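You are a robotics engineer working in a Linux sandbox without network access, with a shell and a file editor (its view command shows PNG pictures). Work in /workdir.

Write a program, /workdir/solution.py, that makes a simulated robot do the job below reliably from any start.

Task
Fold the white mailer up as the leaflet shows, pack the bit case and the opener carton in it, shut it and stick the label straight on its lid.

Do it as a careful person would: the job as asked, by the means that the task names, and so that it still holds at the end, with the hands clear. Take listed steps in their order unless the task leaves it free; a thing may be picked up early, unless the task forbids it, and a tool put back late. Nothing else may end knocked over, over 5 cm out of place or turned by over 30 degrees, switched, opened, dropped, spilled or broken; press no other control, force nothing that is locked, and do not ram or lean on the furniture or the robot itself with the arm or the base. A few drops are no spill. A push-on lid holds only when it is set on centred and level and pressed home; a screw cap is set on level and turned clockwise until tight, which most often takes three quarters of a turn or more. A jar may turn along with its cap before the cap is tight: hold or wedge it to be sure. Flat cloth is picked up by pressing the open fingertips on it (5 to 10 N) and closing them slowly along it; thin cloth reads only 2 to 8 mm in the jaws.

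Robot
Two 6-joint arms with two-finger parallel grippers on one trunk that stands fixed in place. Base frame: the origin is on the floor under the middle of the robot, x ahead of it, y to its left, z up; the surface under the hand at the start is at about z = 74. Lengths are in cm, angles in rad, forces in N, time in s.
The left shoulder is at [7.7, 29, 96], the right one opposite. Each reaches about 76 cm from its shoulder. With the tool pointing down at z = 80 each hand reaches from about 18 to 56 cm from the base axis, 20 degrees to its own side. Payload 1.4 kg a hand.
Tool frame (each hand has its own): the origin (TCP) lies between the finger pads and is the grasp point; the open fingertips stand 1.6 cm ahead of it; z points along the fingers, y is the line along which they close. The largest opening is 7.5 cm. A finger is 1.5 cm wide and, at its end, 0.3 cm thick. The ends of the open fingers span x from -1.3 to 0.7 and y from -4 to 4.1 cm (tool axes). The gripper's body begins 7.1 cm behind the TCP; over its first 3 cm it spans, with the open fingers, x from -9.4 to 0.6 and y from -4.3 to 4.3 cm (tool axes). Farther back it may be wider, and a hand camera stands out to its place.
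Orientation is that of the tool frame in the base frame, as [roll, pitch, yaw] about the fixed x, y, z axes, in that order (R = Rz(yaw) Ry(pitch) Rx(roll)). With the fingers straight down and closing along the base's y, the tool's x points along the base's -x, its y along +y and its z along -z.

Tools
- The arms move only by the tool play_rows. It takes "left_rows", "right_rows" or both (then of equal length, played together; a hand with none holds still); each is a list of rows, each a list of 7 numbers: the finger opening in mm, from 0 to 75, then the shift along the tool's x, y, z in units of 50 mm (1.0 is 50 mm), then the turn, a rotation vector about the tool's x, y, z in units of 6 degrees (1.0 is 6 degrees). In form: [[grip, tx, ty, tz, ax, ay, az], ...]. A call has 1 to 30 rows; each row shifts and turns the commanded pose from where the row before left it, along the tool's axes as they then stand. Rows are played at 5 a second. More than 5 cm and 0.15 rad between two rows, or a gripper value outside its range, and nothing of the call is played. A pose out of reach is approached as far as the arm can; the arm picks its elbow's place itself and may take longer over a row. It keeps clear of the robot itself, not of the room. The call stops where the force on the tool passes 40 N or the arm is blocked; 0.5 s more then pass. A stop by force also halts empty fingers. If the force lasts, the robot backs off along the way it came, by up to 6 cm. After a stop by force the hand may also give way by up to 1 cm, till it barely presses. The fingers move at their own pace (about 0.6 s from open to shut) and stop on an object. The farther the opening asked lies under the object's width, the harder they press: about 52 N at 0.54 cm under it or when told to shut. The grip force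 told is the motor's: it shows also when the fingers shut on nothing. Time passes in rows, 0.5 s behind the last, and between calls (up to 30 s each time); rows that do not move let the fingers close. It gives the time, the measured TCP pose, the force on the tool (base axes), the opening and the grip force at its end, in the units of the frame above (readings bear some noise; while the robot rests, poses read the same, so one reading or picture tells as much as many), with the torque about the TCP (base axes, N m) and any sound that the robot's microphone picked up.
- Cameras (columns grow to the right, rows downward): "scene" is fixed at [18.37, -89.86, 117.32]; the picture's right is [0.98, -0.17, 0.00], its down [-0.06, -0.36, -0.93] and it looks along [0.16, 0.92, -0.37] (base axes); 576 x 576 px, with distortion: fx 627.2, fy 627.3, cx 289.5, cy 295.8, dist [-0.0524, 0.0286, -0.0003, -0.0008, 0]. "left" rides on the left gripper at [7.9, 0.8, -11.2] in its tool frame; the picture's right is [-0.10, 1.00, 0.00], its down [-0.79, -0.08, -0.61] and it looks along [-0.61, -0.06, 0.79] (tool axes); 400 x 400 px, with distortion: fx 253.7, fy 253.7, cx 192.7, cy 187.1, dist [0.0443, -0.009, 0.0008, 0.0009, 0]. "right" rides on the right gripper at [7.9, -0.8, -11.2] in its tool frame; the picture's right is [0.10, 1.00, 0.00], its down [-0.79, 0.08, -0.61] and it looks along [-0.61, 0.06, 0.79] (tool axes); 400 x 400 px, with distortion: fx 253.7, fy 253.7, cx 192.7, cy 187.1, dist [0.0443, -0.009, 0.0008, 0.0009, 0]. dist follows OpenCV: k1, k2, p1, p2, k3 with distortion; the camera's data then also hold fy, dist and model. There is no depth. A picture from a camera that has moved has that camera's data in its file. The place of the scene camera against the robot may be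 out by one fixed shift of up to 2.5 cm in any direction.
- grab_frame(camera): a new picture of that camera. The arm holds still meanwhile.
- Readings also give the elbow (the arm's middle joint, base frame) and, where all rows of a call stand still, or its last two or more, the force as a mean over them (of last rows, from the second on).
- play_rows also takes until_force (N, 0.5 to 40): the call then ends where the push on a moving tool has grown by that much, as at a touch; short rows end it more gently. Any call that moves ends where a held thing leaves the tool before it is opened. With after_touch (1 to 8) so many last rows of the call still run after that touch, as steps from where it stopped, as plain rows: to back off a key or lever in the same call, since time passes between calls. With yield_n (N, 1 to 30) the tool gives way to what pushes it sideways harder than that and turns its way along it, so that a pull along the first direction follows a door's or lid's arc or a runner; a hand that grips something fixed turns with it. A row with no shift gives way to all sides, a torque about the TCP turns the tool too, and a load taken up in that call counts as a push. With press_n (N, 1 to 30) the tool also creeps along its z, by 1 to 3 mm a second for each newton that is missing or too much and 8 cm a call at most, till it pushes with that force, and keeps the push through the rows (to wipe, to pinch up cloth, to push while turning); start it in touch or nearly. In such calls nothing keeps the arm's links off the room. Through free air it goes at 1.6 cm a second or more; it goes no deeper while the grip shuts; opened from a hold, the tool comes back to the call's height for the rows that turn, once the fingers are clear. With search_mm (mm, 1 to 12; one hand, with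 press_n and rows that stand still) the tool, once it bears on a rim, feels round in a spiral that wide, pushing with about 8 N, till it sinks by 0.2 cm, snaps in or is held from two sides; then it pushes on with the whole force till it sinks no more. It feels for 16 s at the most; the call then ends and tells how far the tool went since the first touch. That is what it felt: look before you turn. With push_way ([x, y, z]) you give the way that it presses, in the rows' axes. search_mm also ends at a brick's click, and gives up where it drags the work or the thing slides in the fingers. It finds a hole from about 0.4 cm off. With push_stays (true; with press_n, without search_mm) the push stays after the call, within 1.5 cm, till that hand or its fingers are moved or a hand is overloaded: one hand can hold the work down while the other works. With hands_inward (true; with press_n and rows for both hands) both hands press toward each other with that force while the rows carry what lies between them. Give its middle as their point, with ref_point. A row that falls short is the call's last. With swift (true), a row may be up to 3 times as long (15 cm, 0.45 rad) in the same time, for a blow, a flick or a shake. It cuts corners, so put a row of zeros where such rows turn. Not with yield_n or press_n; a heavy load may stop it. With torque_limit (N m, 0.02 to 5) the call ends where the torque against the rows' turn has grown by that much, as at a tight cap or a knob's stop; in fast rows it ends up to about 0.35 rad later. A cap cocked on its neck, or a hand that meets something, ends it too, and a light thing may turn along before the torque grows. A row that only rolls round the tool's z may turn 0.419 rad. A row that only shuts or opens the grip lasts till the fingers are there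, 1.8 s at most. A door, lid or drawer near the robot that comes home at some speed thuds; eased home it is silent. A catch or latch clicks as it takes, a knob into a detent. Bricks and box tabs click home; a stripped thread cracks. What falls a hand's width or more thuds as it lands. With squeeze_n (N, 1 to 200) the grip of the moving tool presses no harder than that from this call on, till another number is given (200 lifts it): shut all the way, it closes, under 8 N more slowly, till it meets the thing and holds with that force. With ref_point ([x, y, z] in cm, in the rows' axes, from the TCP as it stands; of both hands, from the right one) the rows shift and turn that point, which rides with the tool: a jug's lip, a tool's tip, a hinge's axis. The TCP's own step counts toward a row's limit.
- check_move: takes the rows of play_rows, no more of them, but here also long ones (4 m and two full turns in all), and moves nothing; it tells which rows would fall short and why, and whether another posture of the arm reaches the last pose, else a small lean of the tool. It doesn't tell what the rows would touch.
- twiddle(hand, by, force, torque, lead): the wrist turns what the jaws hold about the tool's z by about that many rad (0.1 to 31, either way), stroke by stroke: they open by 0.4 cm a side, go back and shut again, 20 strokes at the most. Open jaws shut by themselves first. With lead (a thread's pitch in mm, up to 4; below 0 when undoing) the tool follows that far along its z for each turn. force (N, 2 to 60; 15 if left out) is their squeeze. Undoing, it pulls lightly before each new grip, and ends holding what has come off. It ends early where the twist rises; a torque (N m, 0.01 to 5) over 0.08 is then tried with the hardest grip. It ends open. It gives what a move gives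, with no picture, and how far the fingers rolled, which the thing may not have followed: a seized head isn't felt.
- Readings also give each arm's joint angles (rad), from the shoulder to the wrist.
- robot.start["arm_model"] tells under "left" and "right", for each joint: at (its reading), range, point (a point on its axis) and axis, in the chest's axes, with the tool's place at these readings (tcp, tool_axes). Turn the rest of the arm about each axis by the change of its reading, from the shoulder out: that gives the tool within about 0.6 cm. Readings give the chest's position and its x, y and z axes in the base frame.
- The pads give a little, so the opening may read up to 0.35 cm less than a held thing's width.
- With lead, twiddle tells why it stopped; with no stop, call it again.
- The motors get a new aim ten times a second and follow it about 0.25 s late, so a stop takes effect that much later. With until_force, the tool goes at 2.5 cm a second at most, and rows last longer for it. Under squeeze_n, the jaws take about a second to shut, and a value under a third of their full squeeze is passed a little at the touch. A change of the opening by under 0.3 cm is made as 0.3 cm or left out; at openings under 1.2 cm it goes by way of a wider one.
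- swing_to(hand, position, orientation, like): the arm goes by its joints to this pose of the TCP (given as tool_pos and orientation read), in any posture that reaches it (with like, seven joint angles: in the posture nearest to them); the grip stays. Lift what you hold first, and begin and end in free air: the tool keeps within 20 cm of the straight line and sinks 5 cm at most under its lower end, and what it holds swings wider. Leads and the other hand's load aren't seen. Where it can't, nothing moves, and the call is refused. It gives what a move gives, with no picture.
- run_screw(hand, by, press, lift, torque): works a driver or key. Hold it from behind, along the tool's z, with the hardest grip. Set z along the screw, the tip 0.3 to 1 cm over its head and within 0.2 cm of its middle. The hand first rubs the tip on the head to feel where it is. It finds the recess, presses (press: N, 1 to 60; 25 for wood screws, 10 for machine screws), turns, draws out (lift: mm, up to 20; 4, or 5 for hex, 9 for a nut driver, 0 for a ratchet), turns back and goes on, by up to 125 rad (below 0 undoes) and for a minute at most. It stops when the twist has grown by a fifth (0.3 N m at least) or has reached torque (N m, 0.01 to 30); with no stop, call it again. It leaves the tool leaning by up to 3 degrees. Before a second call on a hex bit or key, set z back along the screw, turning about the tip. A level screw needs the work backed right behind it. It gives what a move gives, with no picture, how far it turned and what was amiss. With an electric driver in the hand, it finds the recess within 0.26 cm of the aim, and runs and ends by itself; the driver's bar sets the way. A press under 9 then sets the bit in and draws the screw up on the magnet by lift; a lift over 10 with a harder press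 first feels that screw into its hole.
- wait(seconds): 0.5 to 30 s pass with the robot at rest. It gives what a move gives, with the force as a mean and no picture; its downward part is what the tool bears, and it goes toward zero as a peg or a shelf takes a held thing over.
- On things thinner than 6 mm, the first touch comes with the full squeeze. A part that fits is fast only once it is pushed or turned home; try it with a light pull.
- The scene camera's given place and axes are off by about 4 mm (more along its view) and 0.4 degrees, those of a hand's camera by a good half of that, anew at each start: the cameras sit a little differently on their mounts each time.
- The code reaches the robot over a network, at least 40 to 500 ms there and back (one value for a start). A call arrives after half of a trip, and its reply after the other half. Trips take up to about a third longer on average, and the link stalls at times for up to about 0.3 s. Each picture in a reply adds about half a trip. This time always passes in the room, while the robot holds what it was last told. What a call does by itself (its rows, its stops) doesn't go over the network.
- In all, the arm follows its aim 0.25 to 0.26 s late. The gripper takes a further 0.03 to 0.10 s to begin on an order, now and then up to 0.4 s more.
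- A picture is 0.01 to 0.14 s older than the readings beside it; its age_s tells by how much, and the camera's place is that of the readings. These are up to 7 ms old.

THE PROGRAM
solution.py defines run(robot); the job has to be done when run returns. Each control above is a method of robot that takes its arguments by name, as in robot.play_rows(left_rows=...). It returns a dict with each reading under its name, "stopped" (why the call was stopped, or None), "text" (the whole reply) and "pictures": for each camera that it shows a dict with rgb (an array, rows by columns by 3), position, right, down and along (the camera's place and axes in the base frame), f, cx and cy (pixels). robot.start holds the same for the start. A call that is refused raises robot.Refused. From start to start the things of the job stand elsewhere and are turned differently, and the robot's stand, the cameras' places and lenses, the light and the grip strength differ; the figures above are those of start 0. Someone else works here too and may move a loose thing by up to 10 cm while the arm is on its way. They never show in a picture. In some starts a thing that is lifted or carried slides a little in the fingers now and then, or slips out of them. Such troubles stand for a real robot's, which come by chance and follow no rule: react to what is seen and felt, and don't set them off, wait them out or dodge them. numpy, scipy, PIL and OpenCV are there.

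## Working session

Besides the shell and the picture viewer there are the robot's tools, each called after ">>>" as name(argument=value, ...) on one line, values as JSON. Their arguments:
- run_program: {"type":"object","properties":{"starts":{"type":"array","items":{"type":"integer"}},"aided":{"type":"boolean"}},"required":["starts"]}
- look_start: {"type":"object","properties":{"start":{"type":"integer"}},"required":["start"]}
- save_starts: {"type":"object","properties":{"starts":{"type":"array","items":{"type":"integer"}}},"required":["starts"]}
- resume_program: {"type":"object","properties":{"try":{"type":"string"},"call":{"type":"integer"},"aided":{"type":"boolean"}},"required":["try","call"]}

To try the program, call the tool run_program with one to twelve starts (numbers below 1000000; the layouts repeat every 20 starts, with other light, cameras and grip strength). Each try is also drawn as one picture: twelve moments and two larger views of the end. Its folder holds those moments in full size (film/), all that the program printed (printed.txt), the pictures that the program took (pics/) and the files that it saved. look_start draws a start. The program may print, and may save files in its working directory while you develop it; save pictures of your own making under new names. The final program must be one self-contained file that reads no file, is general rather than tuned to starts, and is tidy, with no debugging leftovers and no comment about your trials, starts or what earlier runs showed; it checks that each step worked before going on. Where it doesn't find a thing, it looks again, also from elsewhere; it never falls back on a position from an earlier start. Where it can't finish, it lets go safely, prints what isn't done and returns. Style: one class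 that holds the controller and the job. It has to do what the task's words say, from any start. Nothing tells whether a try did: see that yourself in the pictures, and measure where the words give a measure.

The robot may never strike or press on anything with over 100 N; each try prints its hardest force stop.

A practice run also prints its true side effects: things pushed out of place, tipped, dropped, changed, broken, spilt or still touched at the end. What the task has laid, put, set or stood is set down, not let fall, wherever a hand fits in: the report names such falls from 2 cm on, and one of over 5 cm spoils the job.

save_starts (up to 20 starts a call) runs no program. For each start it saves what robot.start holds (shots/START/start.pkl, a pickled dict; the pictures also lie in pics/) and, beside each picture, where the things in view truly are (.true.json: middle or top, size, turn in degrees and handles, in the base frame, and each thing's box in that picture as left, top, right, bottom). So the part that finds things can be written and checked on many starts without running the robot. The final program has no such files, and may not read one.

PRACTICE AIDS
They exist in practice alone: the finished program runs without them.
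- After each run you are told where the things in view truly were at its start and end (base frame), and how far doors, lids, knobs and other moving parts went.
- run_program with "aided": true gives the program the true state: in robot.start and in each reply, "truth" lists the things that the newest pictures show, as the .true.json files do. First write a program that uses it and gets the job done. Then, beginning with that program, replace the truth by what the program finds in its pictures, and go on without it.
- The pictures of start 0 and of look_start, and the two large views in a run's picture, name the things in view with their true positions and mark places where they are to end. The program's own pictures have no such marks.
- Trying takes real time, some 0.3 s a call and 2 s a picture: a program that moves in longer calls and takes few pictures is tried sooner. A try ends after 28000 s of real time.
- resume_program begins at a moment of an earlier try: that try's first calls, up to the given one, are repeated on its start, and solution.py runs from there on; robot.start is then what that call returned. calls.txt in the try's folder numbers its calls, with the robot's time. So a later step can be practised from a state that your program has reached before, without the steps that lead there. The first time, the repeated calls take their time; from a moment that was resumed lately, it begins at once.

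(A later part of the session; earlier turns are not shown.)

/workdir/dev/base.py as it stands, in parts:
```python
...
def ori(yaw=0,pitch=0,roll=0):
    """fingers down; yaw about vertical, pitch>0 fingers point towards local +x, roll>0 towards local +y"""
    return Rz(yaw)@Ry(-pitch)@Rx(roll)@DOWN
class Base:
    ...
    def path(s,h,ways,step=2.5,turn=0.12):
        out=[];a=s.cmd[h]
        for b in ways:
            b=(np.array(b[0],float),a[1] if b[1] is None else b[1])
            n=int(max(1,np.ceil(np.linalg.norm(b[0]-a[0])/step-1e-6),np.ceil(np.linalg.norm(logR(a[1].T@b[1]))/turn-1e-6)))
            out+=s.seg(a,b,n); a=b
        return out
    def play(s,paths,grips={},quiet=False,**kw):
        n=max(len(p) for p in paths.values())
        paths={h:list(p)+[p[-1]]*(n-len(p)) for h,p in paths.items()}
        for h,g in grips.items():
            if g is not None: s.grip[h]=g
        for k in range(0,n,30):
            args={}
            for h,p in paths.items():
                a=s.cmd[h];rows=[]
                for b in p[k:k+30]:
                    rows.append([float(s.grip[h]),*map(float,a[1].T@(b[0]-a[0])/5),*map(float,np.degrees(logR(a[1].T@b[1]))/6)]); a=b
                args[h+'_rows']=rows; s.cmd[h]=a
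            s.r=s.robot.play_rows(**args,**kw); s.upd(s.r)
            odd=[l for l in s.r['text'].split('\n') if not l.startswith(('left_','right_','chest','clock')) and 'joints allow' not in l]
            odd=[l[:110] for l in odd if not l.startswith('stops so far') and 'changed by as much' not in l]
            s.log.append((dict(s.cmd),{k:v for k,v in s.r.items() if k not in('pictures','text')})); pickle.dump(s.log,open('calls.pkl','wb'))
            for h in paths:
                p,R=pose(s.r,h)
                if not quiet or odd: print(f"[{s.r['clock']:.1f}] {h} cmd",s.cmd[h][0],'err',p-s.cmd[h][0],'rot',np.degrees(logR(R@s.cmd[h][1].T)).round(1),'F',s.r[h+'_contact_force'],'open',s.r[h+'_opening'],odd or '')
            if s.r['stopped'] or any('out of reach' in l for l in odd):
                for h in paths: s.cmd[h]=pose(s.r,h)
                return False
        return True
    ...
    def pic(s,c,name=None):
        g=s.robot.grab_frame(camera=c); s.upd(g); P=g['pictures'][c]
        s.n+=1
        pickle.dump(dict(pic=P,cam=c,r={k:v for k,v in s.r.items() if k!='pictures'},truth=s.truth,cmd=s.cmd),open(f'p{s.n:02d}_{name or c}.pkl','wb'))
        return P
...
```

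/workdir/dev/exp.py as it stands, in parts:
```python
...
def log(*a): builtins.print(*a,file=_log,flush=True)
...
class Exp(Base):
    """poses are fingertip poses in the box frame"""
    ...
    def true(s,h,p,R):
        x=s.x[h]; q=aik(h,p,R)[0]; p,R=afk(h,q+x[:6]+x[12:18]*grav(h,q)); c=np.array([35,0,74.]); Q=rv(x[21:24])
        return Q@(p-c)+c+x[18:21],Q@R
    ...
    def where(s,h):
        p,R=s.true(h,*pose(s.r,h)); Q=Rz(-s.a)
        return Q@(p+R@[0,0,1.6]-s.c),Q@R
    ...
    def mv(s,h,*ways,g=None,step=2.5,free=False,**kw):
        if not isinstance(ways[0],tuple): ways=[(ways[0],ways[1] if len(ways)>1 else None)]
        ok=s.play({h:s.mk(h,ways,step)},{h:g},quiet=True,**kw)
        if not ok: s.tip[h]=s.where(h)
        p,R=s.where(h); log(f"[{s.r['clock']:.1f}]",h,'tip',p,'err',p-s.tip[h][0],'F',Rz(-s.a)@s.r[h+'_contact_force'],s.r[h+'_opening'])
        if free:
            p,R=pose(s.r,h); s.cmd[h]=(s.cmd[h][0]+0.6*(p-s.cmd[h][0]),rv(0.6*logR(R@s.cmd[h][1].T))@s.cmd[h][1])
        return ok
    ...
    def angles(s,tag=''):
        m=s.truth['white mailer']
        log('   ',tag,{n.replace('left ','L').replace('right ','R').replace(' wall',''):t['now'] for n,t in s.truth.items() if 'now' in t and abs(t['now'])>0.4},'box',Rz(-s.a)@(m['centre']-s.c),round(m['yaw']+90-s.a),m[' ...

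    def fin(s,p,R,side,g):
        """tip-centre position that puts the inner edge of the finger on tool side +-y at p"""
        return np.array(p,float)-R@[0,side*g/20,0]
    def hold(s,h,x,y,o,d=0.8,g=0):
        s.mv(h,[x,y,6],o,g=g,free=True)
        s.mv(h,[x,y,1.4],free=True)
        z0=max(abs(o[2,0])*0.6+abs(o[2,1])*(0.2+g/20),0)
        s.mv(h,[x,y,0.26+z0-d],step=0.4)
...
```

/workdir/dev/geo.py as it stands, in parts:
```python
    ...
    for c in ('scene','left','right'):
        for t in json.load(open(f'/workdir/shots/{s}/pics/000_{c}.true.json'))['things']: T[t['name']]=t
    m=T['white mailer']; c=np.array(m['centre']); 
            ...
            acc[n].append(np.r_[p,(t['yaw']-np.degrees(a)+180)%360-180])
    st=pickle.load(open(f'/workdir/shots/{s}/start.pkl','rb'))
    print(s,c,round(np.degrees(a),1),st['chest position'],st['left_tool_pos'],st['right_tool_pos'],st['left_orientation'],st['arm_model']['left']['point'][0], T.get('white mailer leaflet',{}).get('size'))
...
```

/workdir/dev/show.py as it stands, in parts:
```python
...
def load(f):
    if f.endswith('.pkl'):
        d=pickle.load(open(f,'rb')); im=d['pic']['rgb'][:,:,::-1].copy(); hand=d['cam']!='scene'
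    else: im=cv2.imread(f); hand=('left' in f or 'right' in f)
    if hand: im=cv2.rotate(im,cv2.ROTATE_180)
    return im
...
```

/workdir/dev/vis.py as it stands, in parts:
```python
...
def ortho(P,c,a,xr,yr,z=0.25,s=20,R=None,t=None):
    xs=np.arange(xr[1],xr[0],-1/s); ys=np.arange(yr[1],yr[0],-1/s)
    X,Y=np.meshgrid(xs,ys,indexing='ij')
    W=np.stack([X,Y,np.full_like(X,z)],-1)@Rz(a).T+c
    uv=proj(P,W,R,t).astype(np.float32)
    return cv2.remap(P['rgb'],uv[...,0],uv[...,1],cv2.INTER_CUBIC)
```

```bash
cd /workdir; cat dev/vis.py dev/flat.py dev/cal6.py dev/show.py; cat last.sh; ls runs start0/pics
```

```text
import numpy as np,cv2
from kin import *
def camK(P): return np.array([[P['f'],0,P['cx']],[0,P.get('fy',P['f']),P['cy']],[0,0,1.]])
def camR(P):
    u,_,v=np.linalg.svd(np.array([P['right'],P['down'],P['along']]).T); return u@v
def proj(P,X,R=None,t=None):
    R=camR(P) if R is None else R; t=np.array(P['position']) if t is None else t
    Y=(np.asarray(X,float)-t)@R
    x,y=Y[...,0]/Y[...,2],Y[...,1]/Y[...,2]; r2=x*x+y*y
    k1,k2,p1,p2,k3=P.get('dist',[0]*5); d=1+k1*r2+k2*r2*r2+k3*r2**3
    return np.stack([P['f']*(x*d+2*p1*x*y+p2*(r2+2*x*x))+P['cx'],P.get('fy',P['f'])*(y*d+p1*(r2+2*y*y)+2*p2*x*y)+P['cy']],-1)
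def ray(P,uv,R=None):
    R=camR(P) if R is None else R
    n=cv2.undistortPoints(np.asarray(uv,float).reshape(-1,1,2),camK(P),np.array(P.get('dist',[0.]*5),float)).reshape(-1,2)
    return np.c_[n,np.ones(len(n))]@R.T
def ortho(P,c,a,xr,yr,z=0.25,s=20,R=None,t=None):
    xs=np.arange(xr[1],xr[0],-1/s); ys=np.arange(yr[1],yr[0],-1/s)
    X,Y=np.meshgrid(xs,ys,indexing='ij')
    W=np.stack([X,Y,np.full_like(X,z)],-1)@Rz(a).T+c
    uv=proj(P,W,R,t).astype(np.float32)
    return cv2.remap(P['rgb'],uv[...,0],uv[...,1],cv2.INTER_CUBIC)
import numpy as np,cv2
from vis import *
from scipy.optimize import least_squares
from scipy.ndimage import map_coordinates
TH=0.26
OUT=[(-11.6,0),(-11.6,9.0),(-11.45,9.05),(-11.35,11.3),(-9.95,13.75),(-6.1,13.75),(-5.75,13.4),(-5.55,13.4),(-5.55,15.5),(-5.2,15.6),(-4.85,22.25),
(4.85,22.25),(5.2,15.6),(5.55,15.5),(5.55,13.4),(5.75,13.4),(6.1,13.75),(9.95,13.75),(11.4,11.4),(11.55,9.0),(12.05,9.0),(12.35,9.9),(13.1,11.0),(14.4,12.2),(16.5,13.5),(19.6,13.5),(21.55,8.25),(22.2,8.25),(22.2,7.75),(25.6,7.75),(26.7,7.45),(27.55,6.6),(27.85,5.5),(27.85,0)]
POLY=np.array(OUT+[(x,-y) for x,y in OUT[::-1]])
def samples(poly,step=0.5,minl=1.0):
    P=[];N=[];I=[]
    for i,(a,b) in enumerate(zip(poly[:-1],poly[1:])):
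        L=np.linalg.norm(b-a)
        if L<minl: continue
        t=(b-a)/L;n=np.array([-t[1],t[0]]);k=max(1,int((L-0.3)/step))
        for u in (np.arange(k)+.5)/k:
            p=a+t*(0.15+(L-0.3)*u)
            if p[0]<-11 and abs(p[1])<1.4: continue
            P.append(p);N.append(n);I.append(i)
    return np.array(P),np.array(N),np.array(I)
def classes(rgb):
    f=cv2.GaussianBlur(rgb.astype(np.float32),(0,0),0.8)+2
    ch=np.log(f[...,2]/f[...,0]); v=f.mean(2)
    lit=v>45
    w=np.percentile(ch[lit],12)
    wood=(ch<w+0.22)&lit
    w=np.median(ch[wood]); vw=np.median(v[wood])
    wood=(np.abs(ch-w)<0.2)&(v>0.4*vw)
    card=(ch>w+0.3)&(v>0.85*vw)
    return ch,v,wood,card,w,vw
def coarse(P,c,a,span=7,turn=10):
    ch,v,wood,card,w,vw=classes(P['rgb'])
    Q=dict(P,rgb=card.astype(np.float32)-wood)
    s=3
    o=ortho(Q,c,a,(-16-span,32+span),(-27-span,27+span),s=s)
    best=None
    for d in np.arange(-turn,turn+.1,2):
        T=np.zeros((48*s,54*s),np.uint8); p=POLY@Rz(d)[:2,:2].T
        cv2.fillPoly(T,[np.round(np.c_[27-p[:,1],32-p[:,0]]*s*8).astype(np.int32)],1,shift=3)
        T=T.astype(np.float32)*2-cv2.dilate(T,np.ones((4*s+1,4*s+1),np.uint8))
        m=cv2.matchTemplate(o,T,cv2.TM_CCORR); i,j=np.unravel_index(m.argmax(),m.shape)
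        if best is None or m[i,j]>best[0]: best=(m[i,j],span-i/s,span-j/s,d)
    return c+Rz(a)@[best[1],best[2],0],a+best[3]
def edges(P,cl,W,Wn,R,t,rg):
    ch,v,wood,card,w,vw=cl
    img=P['rgb'][...,1].astype(np.float32)*0.5+P['rgb'][...,2]*0.5
    Wt=np.cross(Wn,[0,0,1.])
    uv=proj(P,W,R,t); tt=proj(P,W+0.05*Wt,R,t)-uv; tt/=np.linalg.norm(tt,axis=1)[:,None]; n=tt[:,::-1]*[1,-1]; n*=np.sign(((proj(P,W+0.05*Wn,R,t)-uv)*n).sum(1))[:,None]
    d=np.arange(-rg-4,rg+4.01,0.25); S=uv[:,None]+d[None,:,None]*n[:,None]
    g=lambda im,o=0: map_coordinates(im.astype(np.float32),[S[...,1]+o*tt[:,1:],S[...,0]+o*tt[:,:1]],order=1,cval=np.nan)
    val=(g(img,-1)+g(img)+g(img,1))/3
    gr=val[:,12:-20]-val[:,20:-12]
    good=(g(card)[:,:-32]>0.5)&(g(ch)[:,32:]<w+0.3)&(g(v)[:,32:]>0.3*vw)
    gr=np.nan_to_num(np.where(good,gr,0))
    k=gr.argmax(1); ok=(gr.max(1)>12)&(k>0)&(k<gr.shape[1]-1)&(((W-t)@R)[:,2]>3)&np.isfinite(val).all(1)
    k=np.clip(k,1,gr.shape[1]-2); r=np.arange(len(k))
    den=gr[r,k-1]-2*gr[r,k]+gr[r,k+1]
    off=d[16:-16][k]+0.25*np.clip(0.5*(gr[r,k-1]-gr[r,k+1])/np.minimum(den,-1e-3),-.5,.5)
    return uv+off[:,None]*n,n,ok
def fit(P,c,a,ranges=(12,8,4,3,2,2),poly=POLY):
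    pts,nrm,I=samples(poly)
    c1,a1=coarse(P,c,a)
    R=Rz(a-a1)@camR(P); t=c+Rz(a-a1)@(np.array(P['position'])-c1)
    cl=classes(P['rgb'])
    W=np.c_[pts,np.full(len(pts),TH)]@Rz(a).T+c; Wn=np.c_[nrm,np.zeros(len(pts))]@Rz(a).T
    for rg in ranges:
        e,n,ok=edges(P,cl,W,Wn,R,t,rg)
        def res(x): return ((proj(P,W[ok],rv(x[3:])@R,t+x[:3])-e[ok])*n[ok]).sum(1)
        s=least_squares(lambda x:np.r_[res(x),x[:3]*0.1,x[3:]*2],np.zeros(6),loss='cauchy',f_scale=max(0.4,rg/4))
        R=rv(s.x[3:])@R;t=t+s.x[:3]
    return dict(R=R,t=t,ok=ok,r=res(np.zeros(6)),e=e,n=n,pts=pts,nrm=nrm,I=I)
import sys; sys.path.insert(0,'/workdir/dev')
from cal3 import *
M={}
for s in (0,3,11):
  for h in ('left','right'):
    S=[o for o in D if o['s']==s and o['h']==h]
    def model(x,o):
        p,R=afk(h,o['q']+x[:6]+x[12:18]*o['g']); c=np.array([35,0,74.]); Q=rv(x[21:24])
        return Q@(p-c)+c+x[18:21],Q@R
    def res(x):
        r=[]
        for o in S:
            p,R=model(x,o); Rc=R@rv(x[9:12])@o['mR']; t=p+R@(o['mt']+x[6:9])
            r.append(((proj(o['P'],o['W'],Rc,t)-o['e'][o['ok']])*o['n'][o['ok']]).sum(1)[::2])
        return np.r_[np.concatenate(r),x[:6]*100,x[6:9]*25,x[9:12]*1000,x[12:18]*300,x[18:21]*3,x[21:]*300]
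    x=least_squares(res,np.zeros(24),loss='soft_l1',f_scale=5).x; M[s,h]=x; print(s,h,np.degrees(x[:6]),x[6:9],x[18:21])
pickle.dump(M,open('/workdir/tmp/models.pkl','wb'))
import sys,glob,pickle,cv2,numpy as np
def load(f):
    if f.endswith('.pkl'):
        d=pickle.load(open(f,'rb')); im=d['pic']['rgb'][:,:,::-1].copy(); hand=d['cam']!='scene'
    else: im=cv2.imread(f); hand=('left' in f or 'right' in f)
    if hand: im=cv2.rotate(im,cv2.ROTATE_180)
    return im
def sheet(fs,out,cols=3,size=500,gain=1.0):
    ims=[]
    for f in fs:
        im=load(f)
        if gain!=1: im=(255*(im/255.)**(1/gain)).astype(np.uint8)
        im=cv2.resize(im,(size,int(size*im.shape[0]/im.shape[1])),interpolation=cv2.INTER_CUBIC if size>im.shape[1] else cv2.INTER_AREA)
        cv2.putText(im,f.split('/')[-1].rsplit('.',1)[0],(3,14),0,0.5,(0,255,255),1); ims.append(im)
    while len(ims)%cols: ims.append(np.zeros_like(ims[0]))
    cv2.imwrite(out,np.vstack([np.hstack(ims[i:i+cols]) for i in range(0,len(ims),cols)]))
if __name__=='__main__':
    cols,size,gain=int(sys.argv[1]),int(sys.argv[2]),float(sys.argv[3])
    sheet(sys.argv[4:],'/workdir/tmp/a.png',cols,size,gain)
#!/bin/bash
ls -d /workdir/runs/* | sort | tail -1
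runs:
002_start0
003_start0
004_start0
004_start11
004_start3
005_start0
006_start0
007_start0
008_start11
009_start11

start0/pics:
000_left.json
000_left.png
000_right.json
000_right.png
000_scene.json
000_scene.png
```

View /workdir/start0/pics/000_scene.png

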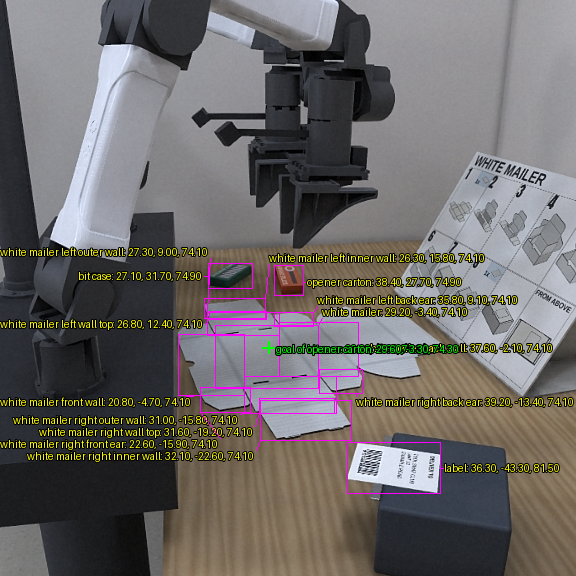

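```bash
cd /workdir; ls tmp shots/0 shots/0/pics runs/009_start11 runs/009_start11/film; cat runs/009_start11/log.txt | head -70; python3 -c "
import json,glob
for f in glob.glob('shots/0/pics/*scene*.true.json'):
    d=json.load(open(f))
    for t in (d if isinstance(d,list) else d.get('things',d)): print(t)
"
```

```text
runs/009_start11:
calls.pkl
calls.txt
film
film.png
log.txt
p01_left.pkl
p02_left.pkl
p03_right.pkl
p04_right.pkl
p05_scene.pkl
pics
printed.txt
solution.py

runs/009_start11/film:
00_0s.png
01_6s.png
02_11s.png
03_17s.png
04_23s.png
05_30s.png
06_30s.png
07_36s.png
08_42s.png
09_47s.png
10_51s.png
11_51s.png

shots/0:
pics
start.pkl

shots/0/pics:
000_left.json
000_left.png
000_left.true.json
000_right.json
000_right.png
000_right.true.json
000_scene.json
000_scene.png
000_scene.true.json

tmp:
a.png
cal.pkl
models.pkl
sc0.png
sc1.png
sc2.png
sc3.png
[1.9] left tip [ 0.05 26.03  8.29] err [0.05 0.03 0.29] F [-2.94 -0.76  0.8 ] 0.0
[6.1] right tip [-0.01 -5.97  6.01] err [-0.01  0.03  0.01] F [-5.21 -2.15  0.6 ] 0.0
[7.2] right tip [ 0.03 -6.09  1.73] err [ 0.03 -0.09  0.33] F [-0.08  0.5   1.9 ] 0.0
[9.0] right tip [-0.16 -5.91 -0.07] err [-0.16  0.09  0.38] F [-3.13 -4.65 10.3 ] 0.0
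[10.3] left tip [ 0.   19.7   4.26] err [ 0.   -0.17 -0.06] F [-2.25  1.01  0.3 ] 6.03
[11.4] left tip [ 0.08 19.86  1.34] err [ 0.08 -0.    0.03] F [-2.88  0.44  2.  ] 6.03
[13.0] left tip [-0.19 19.9   0.13] err [-0.19  0.04  0.22] F [-3.15  1.06  6.7 ] 6.03
z -0.13445309200426958
[13.9] left tip [-0.18 19.87  0.18] err [-0.18  0.01 -0.  ] F [0.21 0.29 1.3 ] 6.03
[15.8] left tip [-0.27 18.97  0.08] err [-0.27  0.9  -0.09] F [-1.83  3.59  1.6 ] 6.05
    pushed {} box [0.  0.  0.1] 0 0
[17.3] left tip [-0.24 18.98  0.67] err [-0.24  0.95 -0.33] F [-0.27  2.72 -1.9 ] 6.05
    4 {'Lwall top': 0.6, 'Louter': 2.0} box [0.  0.  0.1] 0 0
[18.5] left tip [-0.24 18.92  1.48] err [-0.24  0.97 -0.33] F [ 0.01  2.2  -2.6 ] 6.05
    8 {'Linner': 2.0, 'Lwall top': 2.3, 'Louter': 3.9} box [0.  0.  0.1] 0 0
[19.6] left tip [-0.27 18.65  2.68] err [-0.27  0.93 -0.33] F [ 0.24  2.79 -1.8 ] 6.05
    14 {'Linner': 5.2, 'Lwall top': 5.6, 'Louter': 6.2} box [0.  0.  0.1] 0 0
[21.1] left tip [-0.29 18.14  4.3 ] err [-0.29  0.92 -0.26] F [ 2.21  2.19 -3.  ] 6.05
    22 {'Linner': 8.5, 'Lwall top': 9.1, 'Louter': 10.3} box [0.  0.  0.1] 0 0
[22.7] left tip [-0.05 16.74  5.77] err [-0.05  0.24 -0.26] F [ 0.99 -0.15 -2.4 ] 6.03
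    30 {'Linner': -0.5, 'Lwall top': -0.5, 'Louter': 0.6} box [0.  0.  0.1] 0 0
[23.9] left tip [ 0.2  18.68  6.3 ] err [ 0.2   0.19 -0.23] F [ 3.66 -0.98 -1.  ] 6.03
    released {'Linner': -0.5, 'Lwall top': -0.5, 'Louter': 0.6} box [0.  0.  0.1] 0 0
[24.8] left tip [ 0.19 18.69  6.31] err [ 0.19  0.2  -0.22] F [ 2.61  0.07 -0.8 ] 6.03
    later {'Linner': -0.5, 'Lwall top': -0.5, 'Louter': 0.6} box [0.  0.  0.1] 0 0
[26.2] right tip [-0.22 -5.84  5.06] err [-0.22  0.16 -0.49] F [ 0.46 -0.82 -2.8 ] 0.0
[27.5] left tip [-0.12 18.6  12.35] err [-0.12  0.1  -0.18] F [ 0.21  0.29 -1.  ] 6.03
[30.0] right tip [ -0.03 -25.8    7.74] err [-0.03  0.2  -0.26] F [ 2.87 -0.74 -1.7 ] 0.0
[32.0] left tip [0.06 5.98 5.99] err [ 0.06 -0.02 -0.01] F [0.23 0.69 1.5 ] 0.0
[33.1] left tip [0.17 6.11 1.27] err [ 0.17  0.11 -0.13] F [-0.23  1.51  1.3 ] 0.0
[34.9] left tip [-0.22  5.93 -0.02] err [-0.22 -0.07  0.44] F [-3.45  5.27 12.1 ] 0.0
[36.2] right tip [ -0.23 -19.96   4.8 ] err [-0.23 -0.01  0.03] F [-2.68  0.53  1.1 ] 5.93
[37.3] right tip [  0.19 -20.11   1.63] err [ 0.19 -0.15 -0.14] F [-0.28  0.51  1.9 ] 5.93
[38.9] right tip [  0.03 -20.06   0.57] err [ 0.03 -0.11  0.19] F [ 3.7  -0.08  8.8 ] 5.91
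z -0.15953485734025458
[39.8] right tip [  0.07 -20.07   0.63] err [ 0.07 -0.12  0.01] F [2.41 0.18 4.4 ] 5.93
[41.8] right tip [ -0.   -19.39   0.41] err [-0.   -1.23 -0.21] F [-2.07 -5.51  5.7 ] 5.98
    pushed {'Linner': -0.5, 'Lwall top': -0.5, 'Louter': 0.5} box [-0.01 -0.2   0.1 ] 0 0
[43.2] right tip [  0.02 -19.21   0.86] err [ 0.02 -1.08 -0.57] F [ 0.53 -3.43 -2.5 ] 5.98
    4 {'Linner': -0.5, 'Lwall top': -0.5, 'Louter': 0.5, 'Router': 1.3} box [-0.01 -0.2   0.1 ] 0 0
[44.4] right tip [  0.01 -19.14   1.72] err [ 0.01 -1.1  -0.52] F [-0.12 -4.4  -3.3 ] 5.98
    8 {'Linner': -0.5, 'Lwall top': -0.5, 'Louter': 0.5, 'Rinner': 2.0, 'Router': 3.0, 'Rwall top': 2.2} box [-0.01 -0.2   0.1 ] 0 0
[45.5] right tip [ -0.03 -18.94   2.93] err [-0.03 -1.13 -0.51] F [ 0.67 -4.64 -1.3 ] 5.98
    14 {'Linner': -0.5, 'Lwall top': -0.5, 'Louter': 0.5, 'Rinner': 5.4, 'Router': 5.1, 'Rwall top': 5.8} box [-0.01 -0.2   0.1 ] 0 0
[47.0] right tip [ -0.13 -17.8    4.65] err [-0.13 -0.5  -0.35] F [ 0.9   0.06 -2.5 ] 5.93
    22 {'Linner': -0.5, 'Lwall top': -0.5, 'Louter': 0.5} box [-0.01 -0.2   0.1 ] 0 0
[48.6] right tip [ -0.02 -16.82   6.06] err [-0.02 -0.23 -0.4 ] F [ 1.35 -0.97 -1.7 ] 5.93
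    30 {'Linner': -0.5, 'Lwall top': -0.5, 'Louter': 0.5} box [-0.01 -0.2   0.1 ] 0 0
[49.8] right tip [  0.01 -18.58   6.76] err [ 0.01  0.01 -0.21] F [ 4.14  0.7  -0.4 ] 5.93
    released {'Linner': -0.5, 'Lwall top': -0.5, 'Louter': 0.5} box [-0.01 -0.2   0.1 ] 0 0
[50.8] right tip [ -0.   -18.59   6.75] err [-0.   -0.   -0.22] F [ 3.04  0.65 -1.4 ] 5.93
    later {'Linner': -0.5, 'Lwall top': -0.5, 'Louter': 0.5} box [-0.01 -0.2   0.1 ] 0 0
{'name': 'white mailer', 'centre': [29.2, -3.4, 74.1], 'size': [18.6, 10.8, 0.3], 'yaw': -81.0, 'tilt': 0, 'foot_top_z': [74.0, 74.3], 'box': [215, 325, 318, 388]}
{'name': 'bit case', 'centre': [27.1, 31.7, 74.9], 'size': [10.0, 4.8, 1.9], 'yaw': 56.0, 'tilt': 0, 'foot_top_z': [74.0, 75.9], 'box': [208, 263, 252, 288]}
{'name': 'white mailer inside', 'top': [29.6, -3.3, 74.3], 'size': [14.2, 8.1], 'yaw': -81.0}
{'name': 'opener carton', 'centre': [38.4, 27.7, 74.9], 'size': [12.8, 4.2, 1.8], 'yaw': 87.0, 'tilt': 0, 'foot_top_z': [74.0, 75.8], 'box': [274, 265, 303, 295]}
{'name': 'label', 'centre': [36.3, -43.3, 81.5], 'size': [5.8, 8.0, 0.0], 'yaw': -115.0, 'tilt': 0, 'foot_top_z': [81.4, 81.6], 'box': [347, 442, 440, 493]}
{'name': 'white mailer left wall top', 'centre': [26.8, 12.4, 74.1], 'moves': 'turns', 'axis': [0.99, 0.15, 0.0], 'pivot': [26.8, 12.1, 74.1], 'now': 0.0, 'shut_open': [90.0, 0.0], 'box': [209, 311, 266, 319]}
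{'name': 'white mailer left inner wall', 'centre': [26.3, 15.8, 74.1], 'handles': [[25.9, 18.1, 74.1]], 'moves': 'turns', 'axis': [0.99, 0.15, 0.0], 'pivot': [26.7, 12.7, 74.1], 'now': 0.0, 'shut_open': [90.0, 0.0], 'box': [204, 298, 265, 318]}
{'name': 'white mailer right outer wall', 'centre': [31.0, -15.8, 74.1], 'moves': 'turns', 'axis': [-0.99, -0.15, 0.0], 'pivot': [30.6, -12.6, 74.1], 'now': -0.0, 'shut_open': [90.0, 0.0], 'box': [244, 376, 336, 413]}
{'name': 'white mailer left outer wall', 'centre': [27.3, 9.0, 74.1], 'moves': 'turns', 'axis': [0.99, 0.15, 0.0], 'pivot': [27.8, 5.8, 74.1], 'now': -0.0, 'shut_open': [90.0, 0.0], 'box': [207, 312, 279, 335]}
{'name': 'white mailer left back ear', 'centre': [35.8, 9.1, 74.1], 'handles': [[35.1, 10.8, 74.1]], 'moves': 'turns', 'axis': [0.99, 0.15, 0.0], 'pivot': [36.4, 6.8, 74.1], 'now': 0.0, 'shut_open': [90.0, 0.0], 'box': [274, 312, 313, 326]}
{'name': 'white mailer right back ear', 'centre': [39.2, -13.4, 74.1], 'handles': [[39.1, -15.2, 74.1]], 'moves': 'turns', 'axis': [-0.99, -0.15, 0.0], 'pivot': [39.0, -11.0, 74.1], 'now': 0.0, 'shut_open': [90.0, 0.0], 'box': [319, 369, 362, 393]}
{'name': 'white mailer right wall top', 'centre': [31.6, -19.2, 74.1], 'moves': 'turns', 'axis': [-0.99, -0.15, 0.0], 'pivot': [31.5, -18.9, 74.1], 'now': 0.0, 'shut_open': [90.0, 0.0], 'box': [259, 398, 334, 413]}
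{'name': 'white mailer back wall', 'centre': [37.6, -2.1, 74.1], 'moves': 'turns', 'axis': [0.15, -0.99, 0.0], 'pivot': [34.5, -2.6, 74.1], 'now': -0.0, 'shut_open': [90.0, 0.0], 'box': [279, 322, 358, 376]}
{'name': 'white mailer right front ear', 'centre': [22.6, -15.9, 74.1], 'handles': [[23.2, -17.6, 74.1]], 'moves': 'turns', 'axis': [-0.99, -0.15, 0.0], 'pivot': [22.0, -13.6, 74.1], 'now': -0.0, 'shut_open': [90.0, 0.0], 'box': [200, 387, 250, 412]}
{'name': 'white mailer right inner wall', 'centre': [32.1, -22.6, 74.1], 'handles': [[32.4, -24.9, 74.1]], 'moves': 'turns', 'axis': [-0.99, -0.15, 0.0], 'pivot': [31.6, -19.5, 74.1], 'now': 0.0, 'shut_open': [90.0, 0.0], 'box': [260, 400, 351, 440]}
{'name': 'white mailer front wall', 'centre': [20.8, -4.7, 74.1], 'moves': 'turns', 'axis': [-0.15, 0.99, 0.0], 'pivot': [23.8, -4.2, 74.1], 'now': 0.0, 'shut_open': [90.0, 0.0], 'box': [178, 334, 244, 395]}
```

```bash
cd /workdir; cat > solution.py <<'E'
import sys; sys.path.insert(0,'/workdir/dev')
from exp import *
def run(robot):
    b=Exp(robot,11); L,R=H
    def lift(h,edge,u,o,L_,pre,top,g=60):
        edge=np.array([*edge,0.]);u=np.array([*u,0.]); side=np.sign(o[:,1]@u)
        F=lambda p: b.fin(p,o,side,g)
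        b.mv(h,F(edge+0.6*u+[0,0,4]),o,g=g,free=True)
        b.mv(h,F(edge+0.6*u+[0,0,1]),free=True)
        z0=F(edge)[2]
        b.mv(h,F(edge+0.6*u+[0,0,-0.4]),step=0.4)
        z=b.where(h)[0][2]-z0+0.05; log('z',z)
        b.mv(h,F(edge+0.6*u+[0,0,z]))
        b.mv(h,F(edge-pre*u+[0,0,z]),step=0.3); b.angles('pushed'); b.pic(h)
        for a0,a1 in zip([0]+top,top):
            W=[(F(edge-L_*u+(L_-pre)*(u*np.cos(a)+EZ*np.sin(a))+[0,0,z]),None) for a in np.radians(np.linspace(a0,a1,4)[1:])]
            b.mv(h,*W,step=0.8); b.angles(a1)
        b.pic(h)
        b.d(h,3*u+[0,0,1.5]); b.angles('released')
        b.d(h,[0,0,0]); b.angles('later')
    b.mv(L,[-6,14,10],ori(-70,0,0),g=0,free=True)
    b.hold(R,-1,-7,ori(0,0,30),d=1.0)
    lift(L,(-11.6,5),(-1,0),ori(-90,0,-6),6.2,1.3,[15,30,45,60])
    b.pic('scene')
E
```

```text
(no output)
```

>>> run_program(starts=[11], aided=true)

```text
start 11: the program ran to its end; ended at 26 s after 18 calls; force stops 0; side effects: swap box is still touched; picture: runs/010_start11/film.png
truly, at the start (base frame, cm): white mailer middle [37.8, 2.7, 74.1], turned -87.0 degrees; bit case middle [37.4, 34.9, 74.9], turned -164.0 degrees; white mailer inside top [38.2, 2.7, 74.3], turned -87.0 degrees; opener carton middle [54.1, 35.6, 74.9], turned -175.0 degrees; label middle [50.2, -30.5, 81.5], turned -74.0 degrees; white mailer left inner wall middle [36.9, 22.1, 74.1], turned to 0.0 degrees (shut 90.0, open 0.0); white mailer left wall top middle [37.0, 18.6, 74.1], turned to 0.0 degrees (shut 90.0, open 0.0); white mailer left outer wall middle [37.2, 15.1, 74.1], turned to -0.0 degrees (shut 90.0, open 0.0); white mailer left front ear middle [28.8, 13.6, 74.1], turned to -0.0 degrees (shut 90.0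, open 0.0); white mailer left back ear middle [45.6, 14.4, 74.1], turned to 0.0 degrees (shut 90.0, open 0.0); white mailer left lid wing middle [54.2, 14.0, 74.1], turned to 0.0 degrees (shut 90.0, open 0.0); white mailer front wall middle [29.3, 2.3, 74.1], turned to 0.0 degrees (shut 90.0, open 0.0); white mailer back wall middle [46.3, 3.1, 74.1], turned to -0.0 degrees (shut 90.0, open 0.0); label feeder middle [54.3, -29.3, 77.7], turned -74.0 degrees; white mailer right inner wall middle [38.7, -16.7, 74.1], turned to 0.0 degrees (shut 90.0, open 0.0); white mailer lid middle [54.7, 3.5, 74.1], turned to -0.0 degrees (shut 90.0, open 0.0)
truly, at the end (base frame, cm): white mailer middle [37.8, 2.9, 74.1], turned -88.0 degrees; bit case middle [37.4, 34.9, 74.9], turned -164.0 degrees; white mailer inside top [38.2, 2.9, 74.3], turned -88.0 degrees; opener carton middle [54.1, 35.6, 74.9], turned -175.0 degrees; label middle [50.2, -30.5, 81.5], turned -74.0 degrees; white mailer right outer wall middle [38.3, -9.6, 74.2], turned to 0.0 degrees (shut 90.0, open 0.0); white mailer right wall top middle [38.5, -13.0, 74.2], turned to -0.0 degrees (shut 90.0, open 0.0); white mailer right front ear middle [29.9, -8.8, 74.2], turned to 0.0 degrees (shut 90.0, open 0.0); white mailer front wall middle [29.3, 2.6, 74.2], turned to 0.0 degrees (shut 90.0, open 0.0); white mailer left front ear middle [28.9, 13.9, 74.2], turned to 0.0 degrees (shut 90.0, open 0.0); white mailer right back ear middle [46.7, -8.1, 74.2], turned to 0.0 degrees (shut 90.0, open 0.0); white mailer right inner wall middle [38.6, -16.5, 74.2], turned to -0.0 degrees (shut 90.0, open 0.0); white mailer back wall middle [46.3, 3.3, 74.1], turned to 0.0 degrees (shut 90.0, open 0.0); white mailer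 left outer wall middle [37.2, 15.4, 74.2], turned to 0.0 degrees (shut 90.0, open 0.0); white mailer left wall top middle [37.1, 18.9, 74.2], turned to -0.0 degrees (shut 90.0, open 0.0); white mailer left inner wall middle [37.0, 22.3, 74.2], turned to -0.0 degrees (shut 90.0, open 0.0)
truly, parts that move: white mailer left inner wall turns from 90 (shut) to 0 (open) degrees: 0 at the start, 0 to 0 on the way, -0 at the end; white mailer left wall top turns from 90 (shut) to 0 (open) degrees: 0 at the start, 0 to 0 on the way, -0 at the end; white mailer left outer wall turns from 90 (shut) to 0 (open) degrees: -0 at the start, -0 to -0 on the way, 0 at the end; white mailer left front ear turns from 90 (shut) to 0 (open) degrees: -0 at the start, -0 to -0 on the way, 0 at the end; white mailer left back ear turns from 90 (shut) to 0 (open) degrees: 0 at the start, 0 to 0 on the way, 0 at the end; white mailer left lid wing turns from 90 (shut) to 0 (open) degrees: 0 at the start, 0 to 0 on the way, 0 at the end; white mailer front wall turns from 90 (shut) to 0 (open) degrees: 0 at the start, 0 to 0 on the way, 0 at the end; white mailer back wall turns from 90 (shut) to 0 (open) degrees: -0 at the start, -0 to -0 on the way, 0 at the end
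```

```bash
cd /workdir; d=$(./last.sh); cat $d/log.txt; python3 dev/show.py 3 500 1.3 $d/p*.pkl
```

```text
[2.9] left tip [-6.   14.08 10.1 ] err [-0.    0.08  0.1 ] F [-0.01 -0.2   1.  ] 0.0
[7.0] right tip [-1.05 -7.02  5.98] err [-0.05 -0.02 -0.02] F [-4.81 -2.17  1.3 ] 0.0
[8.2] right tip [-0.94 -7.1   1.6 ] err [ 0.06 -0.1   0.2 ] F [-1.72 -0.32  1.9 ] 0.0
[10.1] right tip [-1.19 -6.73 -0.07] err [-0.19  0.27  0.57] F [-1.97 -5.41 11.8 ] 0.0
[11.8] left tip [-9.23  5.    3.71] err [-0.02  0.    0.02] F [-2.76  2.94  1.6 ] 6.03
[13.0] left tip [-9.12  4.93  0.79] err [ 0.1  -0.07  0.11] F [-0.71 -0.27  1.4 ] 6.03
[14.5] left tip [-9.17  5.09  0.08] err [0.04 0.09 0.8 ] F [-2.06 -1.1  21.7 ] 5.98
z 0.4456149690676734
[15.4] left tip [-9.18  5.07  0.27] err [0.03 0.07 0.14] F [ 2.12 -3.71  5.6 ] 6.03
[17.6] left tip [-8.26  5.11  0.38] err [-0.94  0.11  0.25] F [-4.26  1.01  5.1 ] 6.0
    pushed {} box [0.01 0.2  0.1 ] -1 0
[19.3] left tip [-7.44  4.77  1.2 ] err [-0.29 -0.23 -0.2 ] F [-0.5  -0.08 -1.6 ] 6.03
    15 {} box [0.01 0.2  0.1 ] -1 0
[20.6] left tip [-6.92  4.81  2.28] err [-0.26 -0.19 -0.3 ] F [-1.04  1.25 -0.6 ] 6.03
    30 {} box [0.01 0.2  0.1 ] -1 0
[21.9] left tip [-6.06  4.76  3.4 ] err [-0.18 -0.24 -0.19] F [-0.09  0.2  -1.1 ] 6.03
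    45 {} box [0.01 0.2  0.1 ] -1 0
[23.3] left tip [-5.05  4.7   4.38] err [-0.18 -0.3   0.01] F [-2.32  1.62 -0.6 ] 6.03
    60 {} box [0.01 0.2  0.1 ] -1 0
[24.7] left tip [-7.98  4.89  5.69] err [-0.12 -0.11 -0.19] F [ 3.76 -2.89 -1.6 ] 6.03
    released {} box [0.01 0.2  0.1 ] -1 0
[25.7] left tip [-8.01  4.94  5.68] err [-0.15 -0.06 -0.2 ] F [ 2.4  -2.12 -0.2 ] 6.03
    later {} box [0.01 0.2  0.1 ] -1 0
```

View /workdir/tmp/a.png

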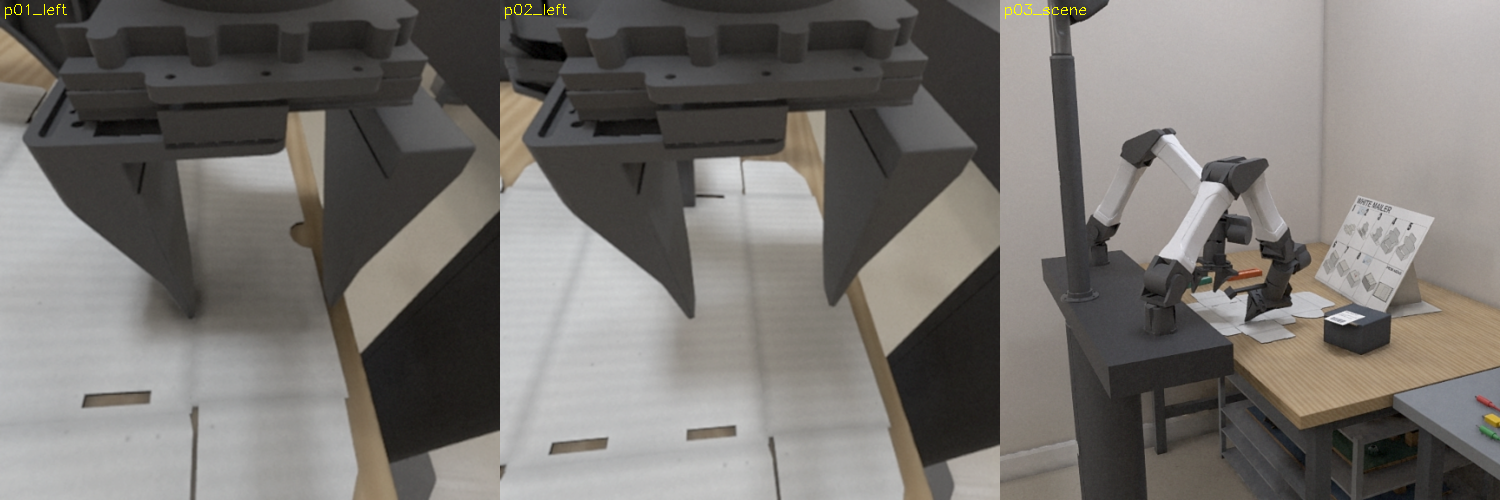

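```bash
cd /workdir; cat > dev/edge.py <<'E'
import sys; sys.path.insert(0,'/workdir/dev')
from vis import *
import pickle,json
ims=[]
for s in range(20):
    st=pickle.load(open(f'/workdir/shots/{s}/start.pkl','rb'))
    T={t['name']:t for c in ('scene','left','right') for t in (lambda d:d if isinstance(d,list) else d.get('things',d))(json.load(open(f'/workdir/shots/{s}/pics/000_{c}.true.json')))}
    m=T['white mailer']; c=np.array([*m['centre'][:2],74]); a=(m['yaw']+180)%180-90
    o=ortho(st['pictures']['scene'],np.array([0,0,74.]),0,(0,70),(-45,35),z=0,s=4.5)
    o=o[:,:,::-1].copy()
    for x in range(10,40,10): cv2.line(o,(0,int((70-x)*4.5)),(12,int((70-x)*4.5)),(0,0,255),1)
    cv2.putText(o,f'{s} x{c[0]:.0f} y{c[1]:.0f} a{a:.0f}',(3,14),0,0.5,(0,255,255),1); ims.append(o)
cv2.imwrite('/workdir/tmp/a.png',np.vstack([np.hstack(ims[i:i+5]) for i in range(0,20,5)]))
E
python3 dev/edge.py
```

```text
(no output)
```

View /workdir/tmp/a.png

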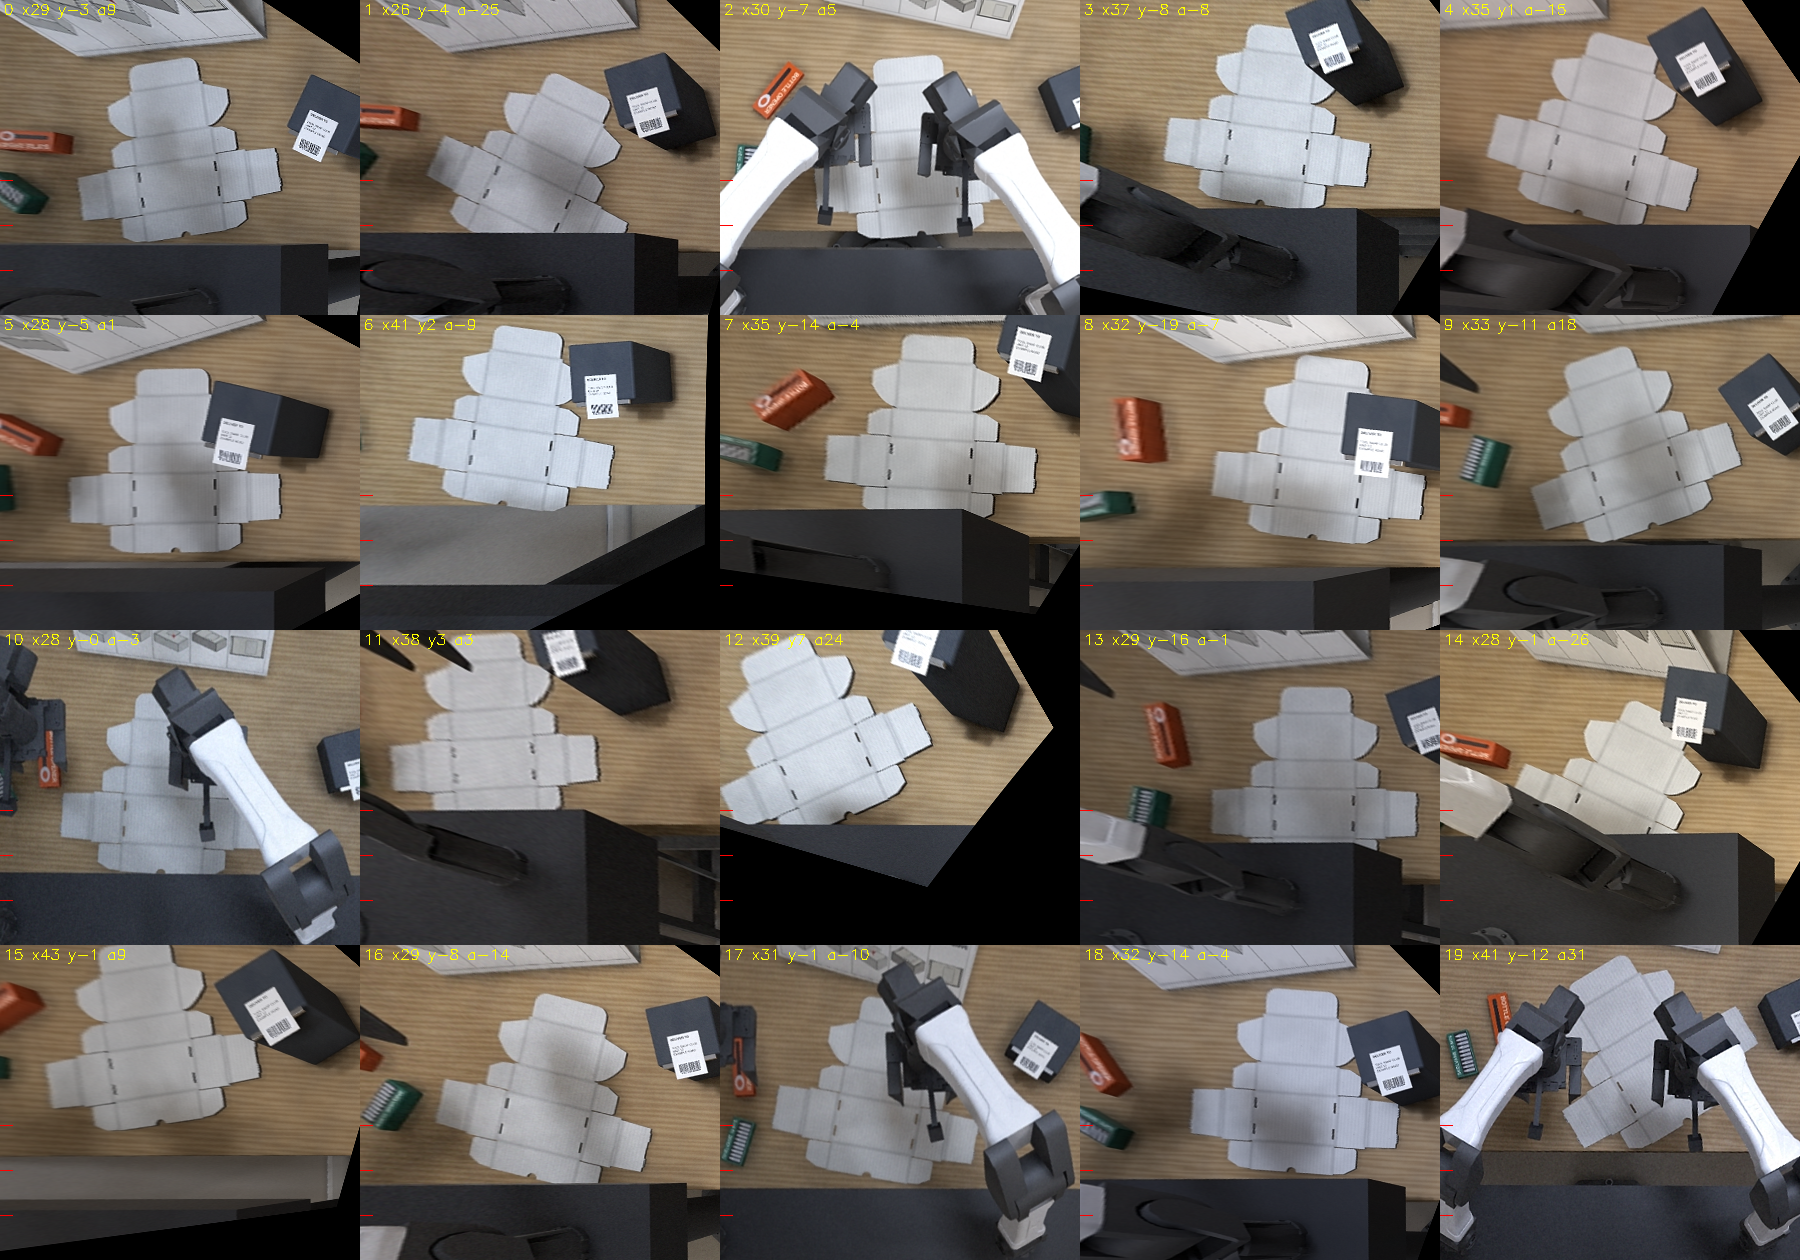

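```bash
cd /workdir; sed -i 's/ori(-90,0,-6),6.2,1.3/ori(-90,0,7),6.2,1.3/' solution.py
```

```text
(no output)
```

>>> run_program(starts=[11], aided=true)

```text
start 11: the program ran to its end; ended at 26 s after 18 calls; force stops 0; side effects: swap box is still touched; picture: runs/011_start11/film.png
truly, at the start (base frame, cm): white mailer middle [37.8, 2.7, 74.1], turned -87.0 degrees; bit case middle [37.4, 34.9, 74.9], turned -164.0 degrees; white mailer inside top [38.2, 2.7, 74.3], turned -87.0 degrees; opener carton middle [54.1, 35.6, 74.9], turned -175.0 degrees; label middle [50.2, -30.5, 81.5], turned -74.0 degrees; white mailer left inner wall middle [36.9, 22.1, 74.1], turned to 0.0 degrees (shut 90.0, open 0.0); white mailer left wall top middle [37.0, 18.6, 74.1], turned to 0.0 degrees (shut 90.0, open 0.0); white mailer left outer wall middle [37.2, 15.1, 74.1], turned to -0.0 degrees (shut 90.0, open 0.0); white mailer left front ear middle [28.8, 13.6, 74.1], turned to -0.0 degrees (shut 90.0, open 0.0); white mailer left back ear middle [45.6, 14.4, 74.1], turned to 0.0 degrees (shut 90.0, open 0.0); white mailer left lid wing middle [54.2, 14.0, 74.1], turned to 0.0 degrees (shut 90.0, open 0.0); white mailer front wall middle [29.3, 2.3, 74.1], turned to 0.0 degrees (shut 90.0, open 0.0); white mailer back wall middle [46.3, 3.1, 74.1], turned to -0.0 degrees (shut 90.0, open 0.0); label feeder middle [54.3, -29.3, 77.7], turned -74.0 degrees; white mailer right inner wall middle [38.7, -16.7, 74.1], turned to 0.0 degrees (shut 90.0, open 0.0); white mailer lid middle [54.7, 3.5, 74.1], turned to -0.0 degrees (shut 90.0, open 0.0)
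truly, at the end (base frame, cm): white mailer middle [38.2, 3.1, 74.1], turned -90.0 degrees; bit case middle [37.4, 34.9, 74.9], turned -164.0 degrees; white mailer inside top [38.6, 3.1, 74.3], turned -90.0 degrees; opener carton middle [54.1, 35.6, 74.9], turned -175.0 degrees; label middle [50.2, -30.5, 81.5], turned -74.0 degrees; white mailer right outer wall middle [38.2, -9.4, 74.2], turned to 0.0 degrees (shut 90.0, open 0.0); white mailer right wall top middle [38.2, -12.8, 74.2], turned to -0.0 degrees (shut 90.0, open 0.0); white mailer right front ear middle [29.8, -8.3, 74.2], turned to 0.0 degrees (shut 90.0, open 0.0); white mailer front wall middle [29.6, 3.1, 74.2], turned to 1.1 degrees (shut 90.0, open 0.0); white mailer right back ear middle [46.6, -8.2, 74.2], turned to 0.0 degrees (shut 90.0, open 0.0); white mailer left front ear middle [29.7, 14.5, 74.2], turned to 0.0 degrees (shut 90.0, open 0.0); white mailer right inner wall middle [38.2, -16.3, 74.2], turned to -0.0 degrees (shut 90.0, open 0.0); white mailer back wall middle [46.7, 3.2, 74.1], turned to -0.0 degrees (shut 90.0, open 0.0); white mailer left outer wall middle [38.1, 15.6, 74.1], turned to -0.0 degrees (shut 90.0, open 0.0); white mailer left wall top middle [38.1, 19.1, 74.1], turned to 0.0 degrees (shut 90.0, open 0.0); white mailer right lid wing middle [55.1, -7.3, 74.2], turned to 0.0 degrees (shut 90.0, open 0.0)
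truly, parts that move: white mailer left inner wall turns from 90 (shut) to 0 (open) degrees: 0 at the start, 0 to 0 on the way, 0 at the end; white mailer left wall top turns from 90 (shut) to 0 (open) degrees: 0 at the start, 0 to 0 on the way, 0 at the end; white mailer left outer wall turns from 90 (shut) to 0 (open) degrees: -0 at the start, -0 to -0 on the way, -0 at the end; white mailer left front ear turns from 90 (shut) to 0 (open) degrees: -0 at the start, -0 to -0 on the way, 0 at the end; white mailer left back ear turns from 90 (shut) to 0 (open) degrees: 0 at the start, 0 to 0 on the way, 0 at the end; white mailer left lid wing turns from 90 (shut) to 0 (open) degrees: 0 at the start, 0 to 0 on the way, 0 at the end; white mailer front wall turns from 90 (shut) to 0 (open) degrees: 0 at the start, 0 to 1.1 on the way, 1.1 at the end; white mailer back wall turns from 90 (shut) to 0 (open) degrees: -0 at the start, -0 to -0 on the way, -0 at the end
```

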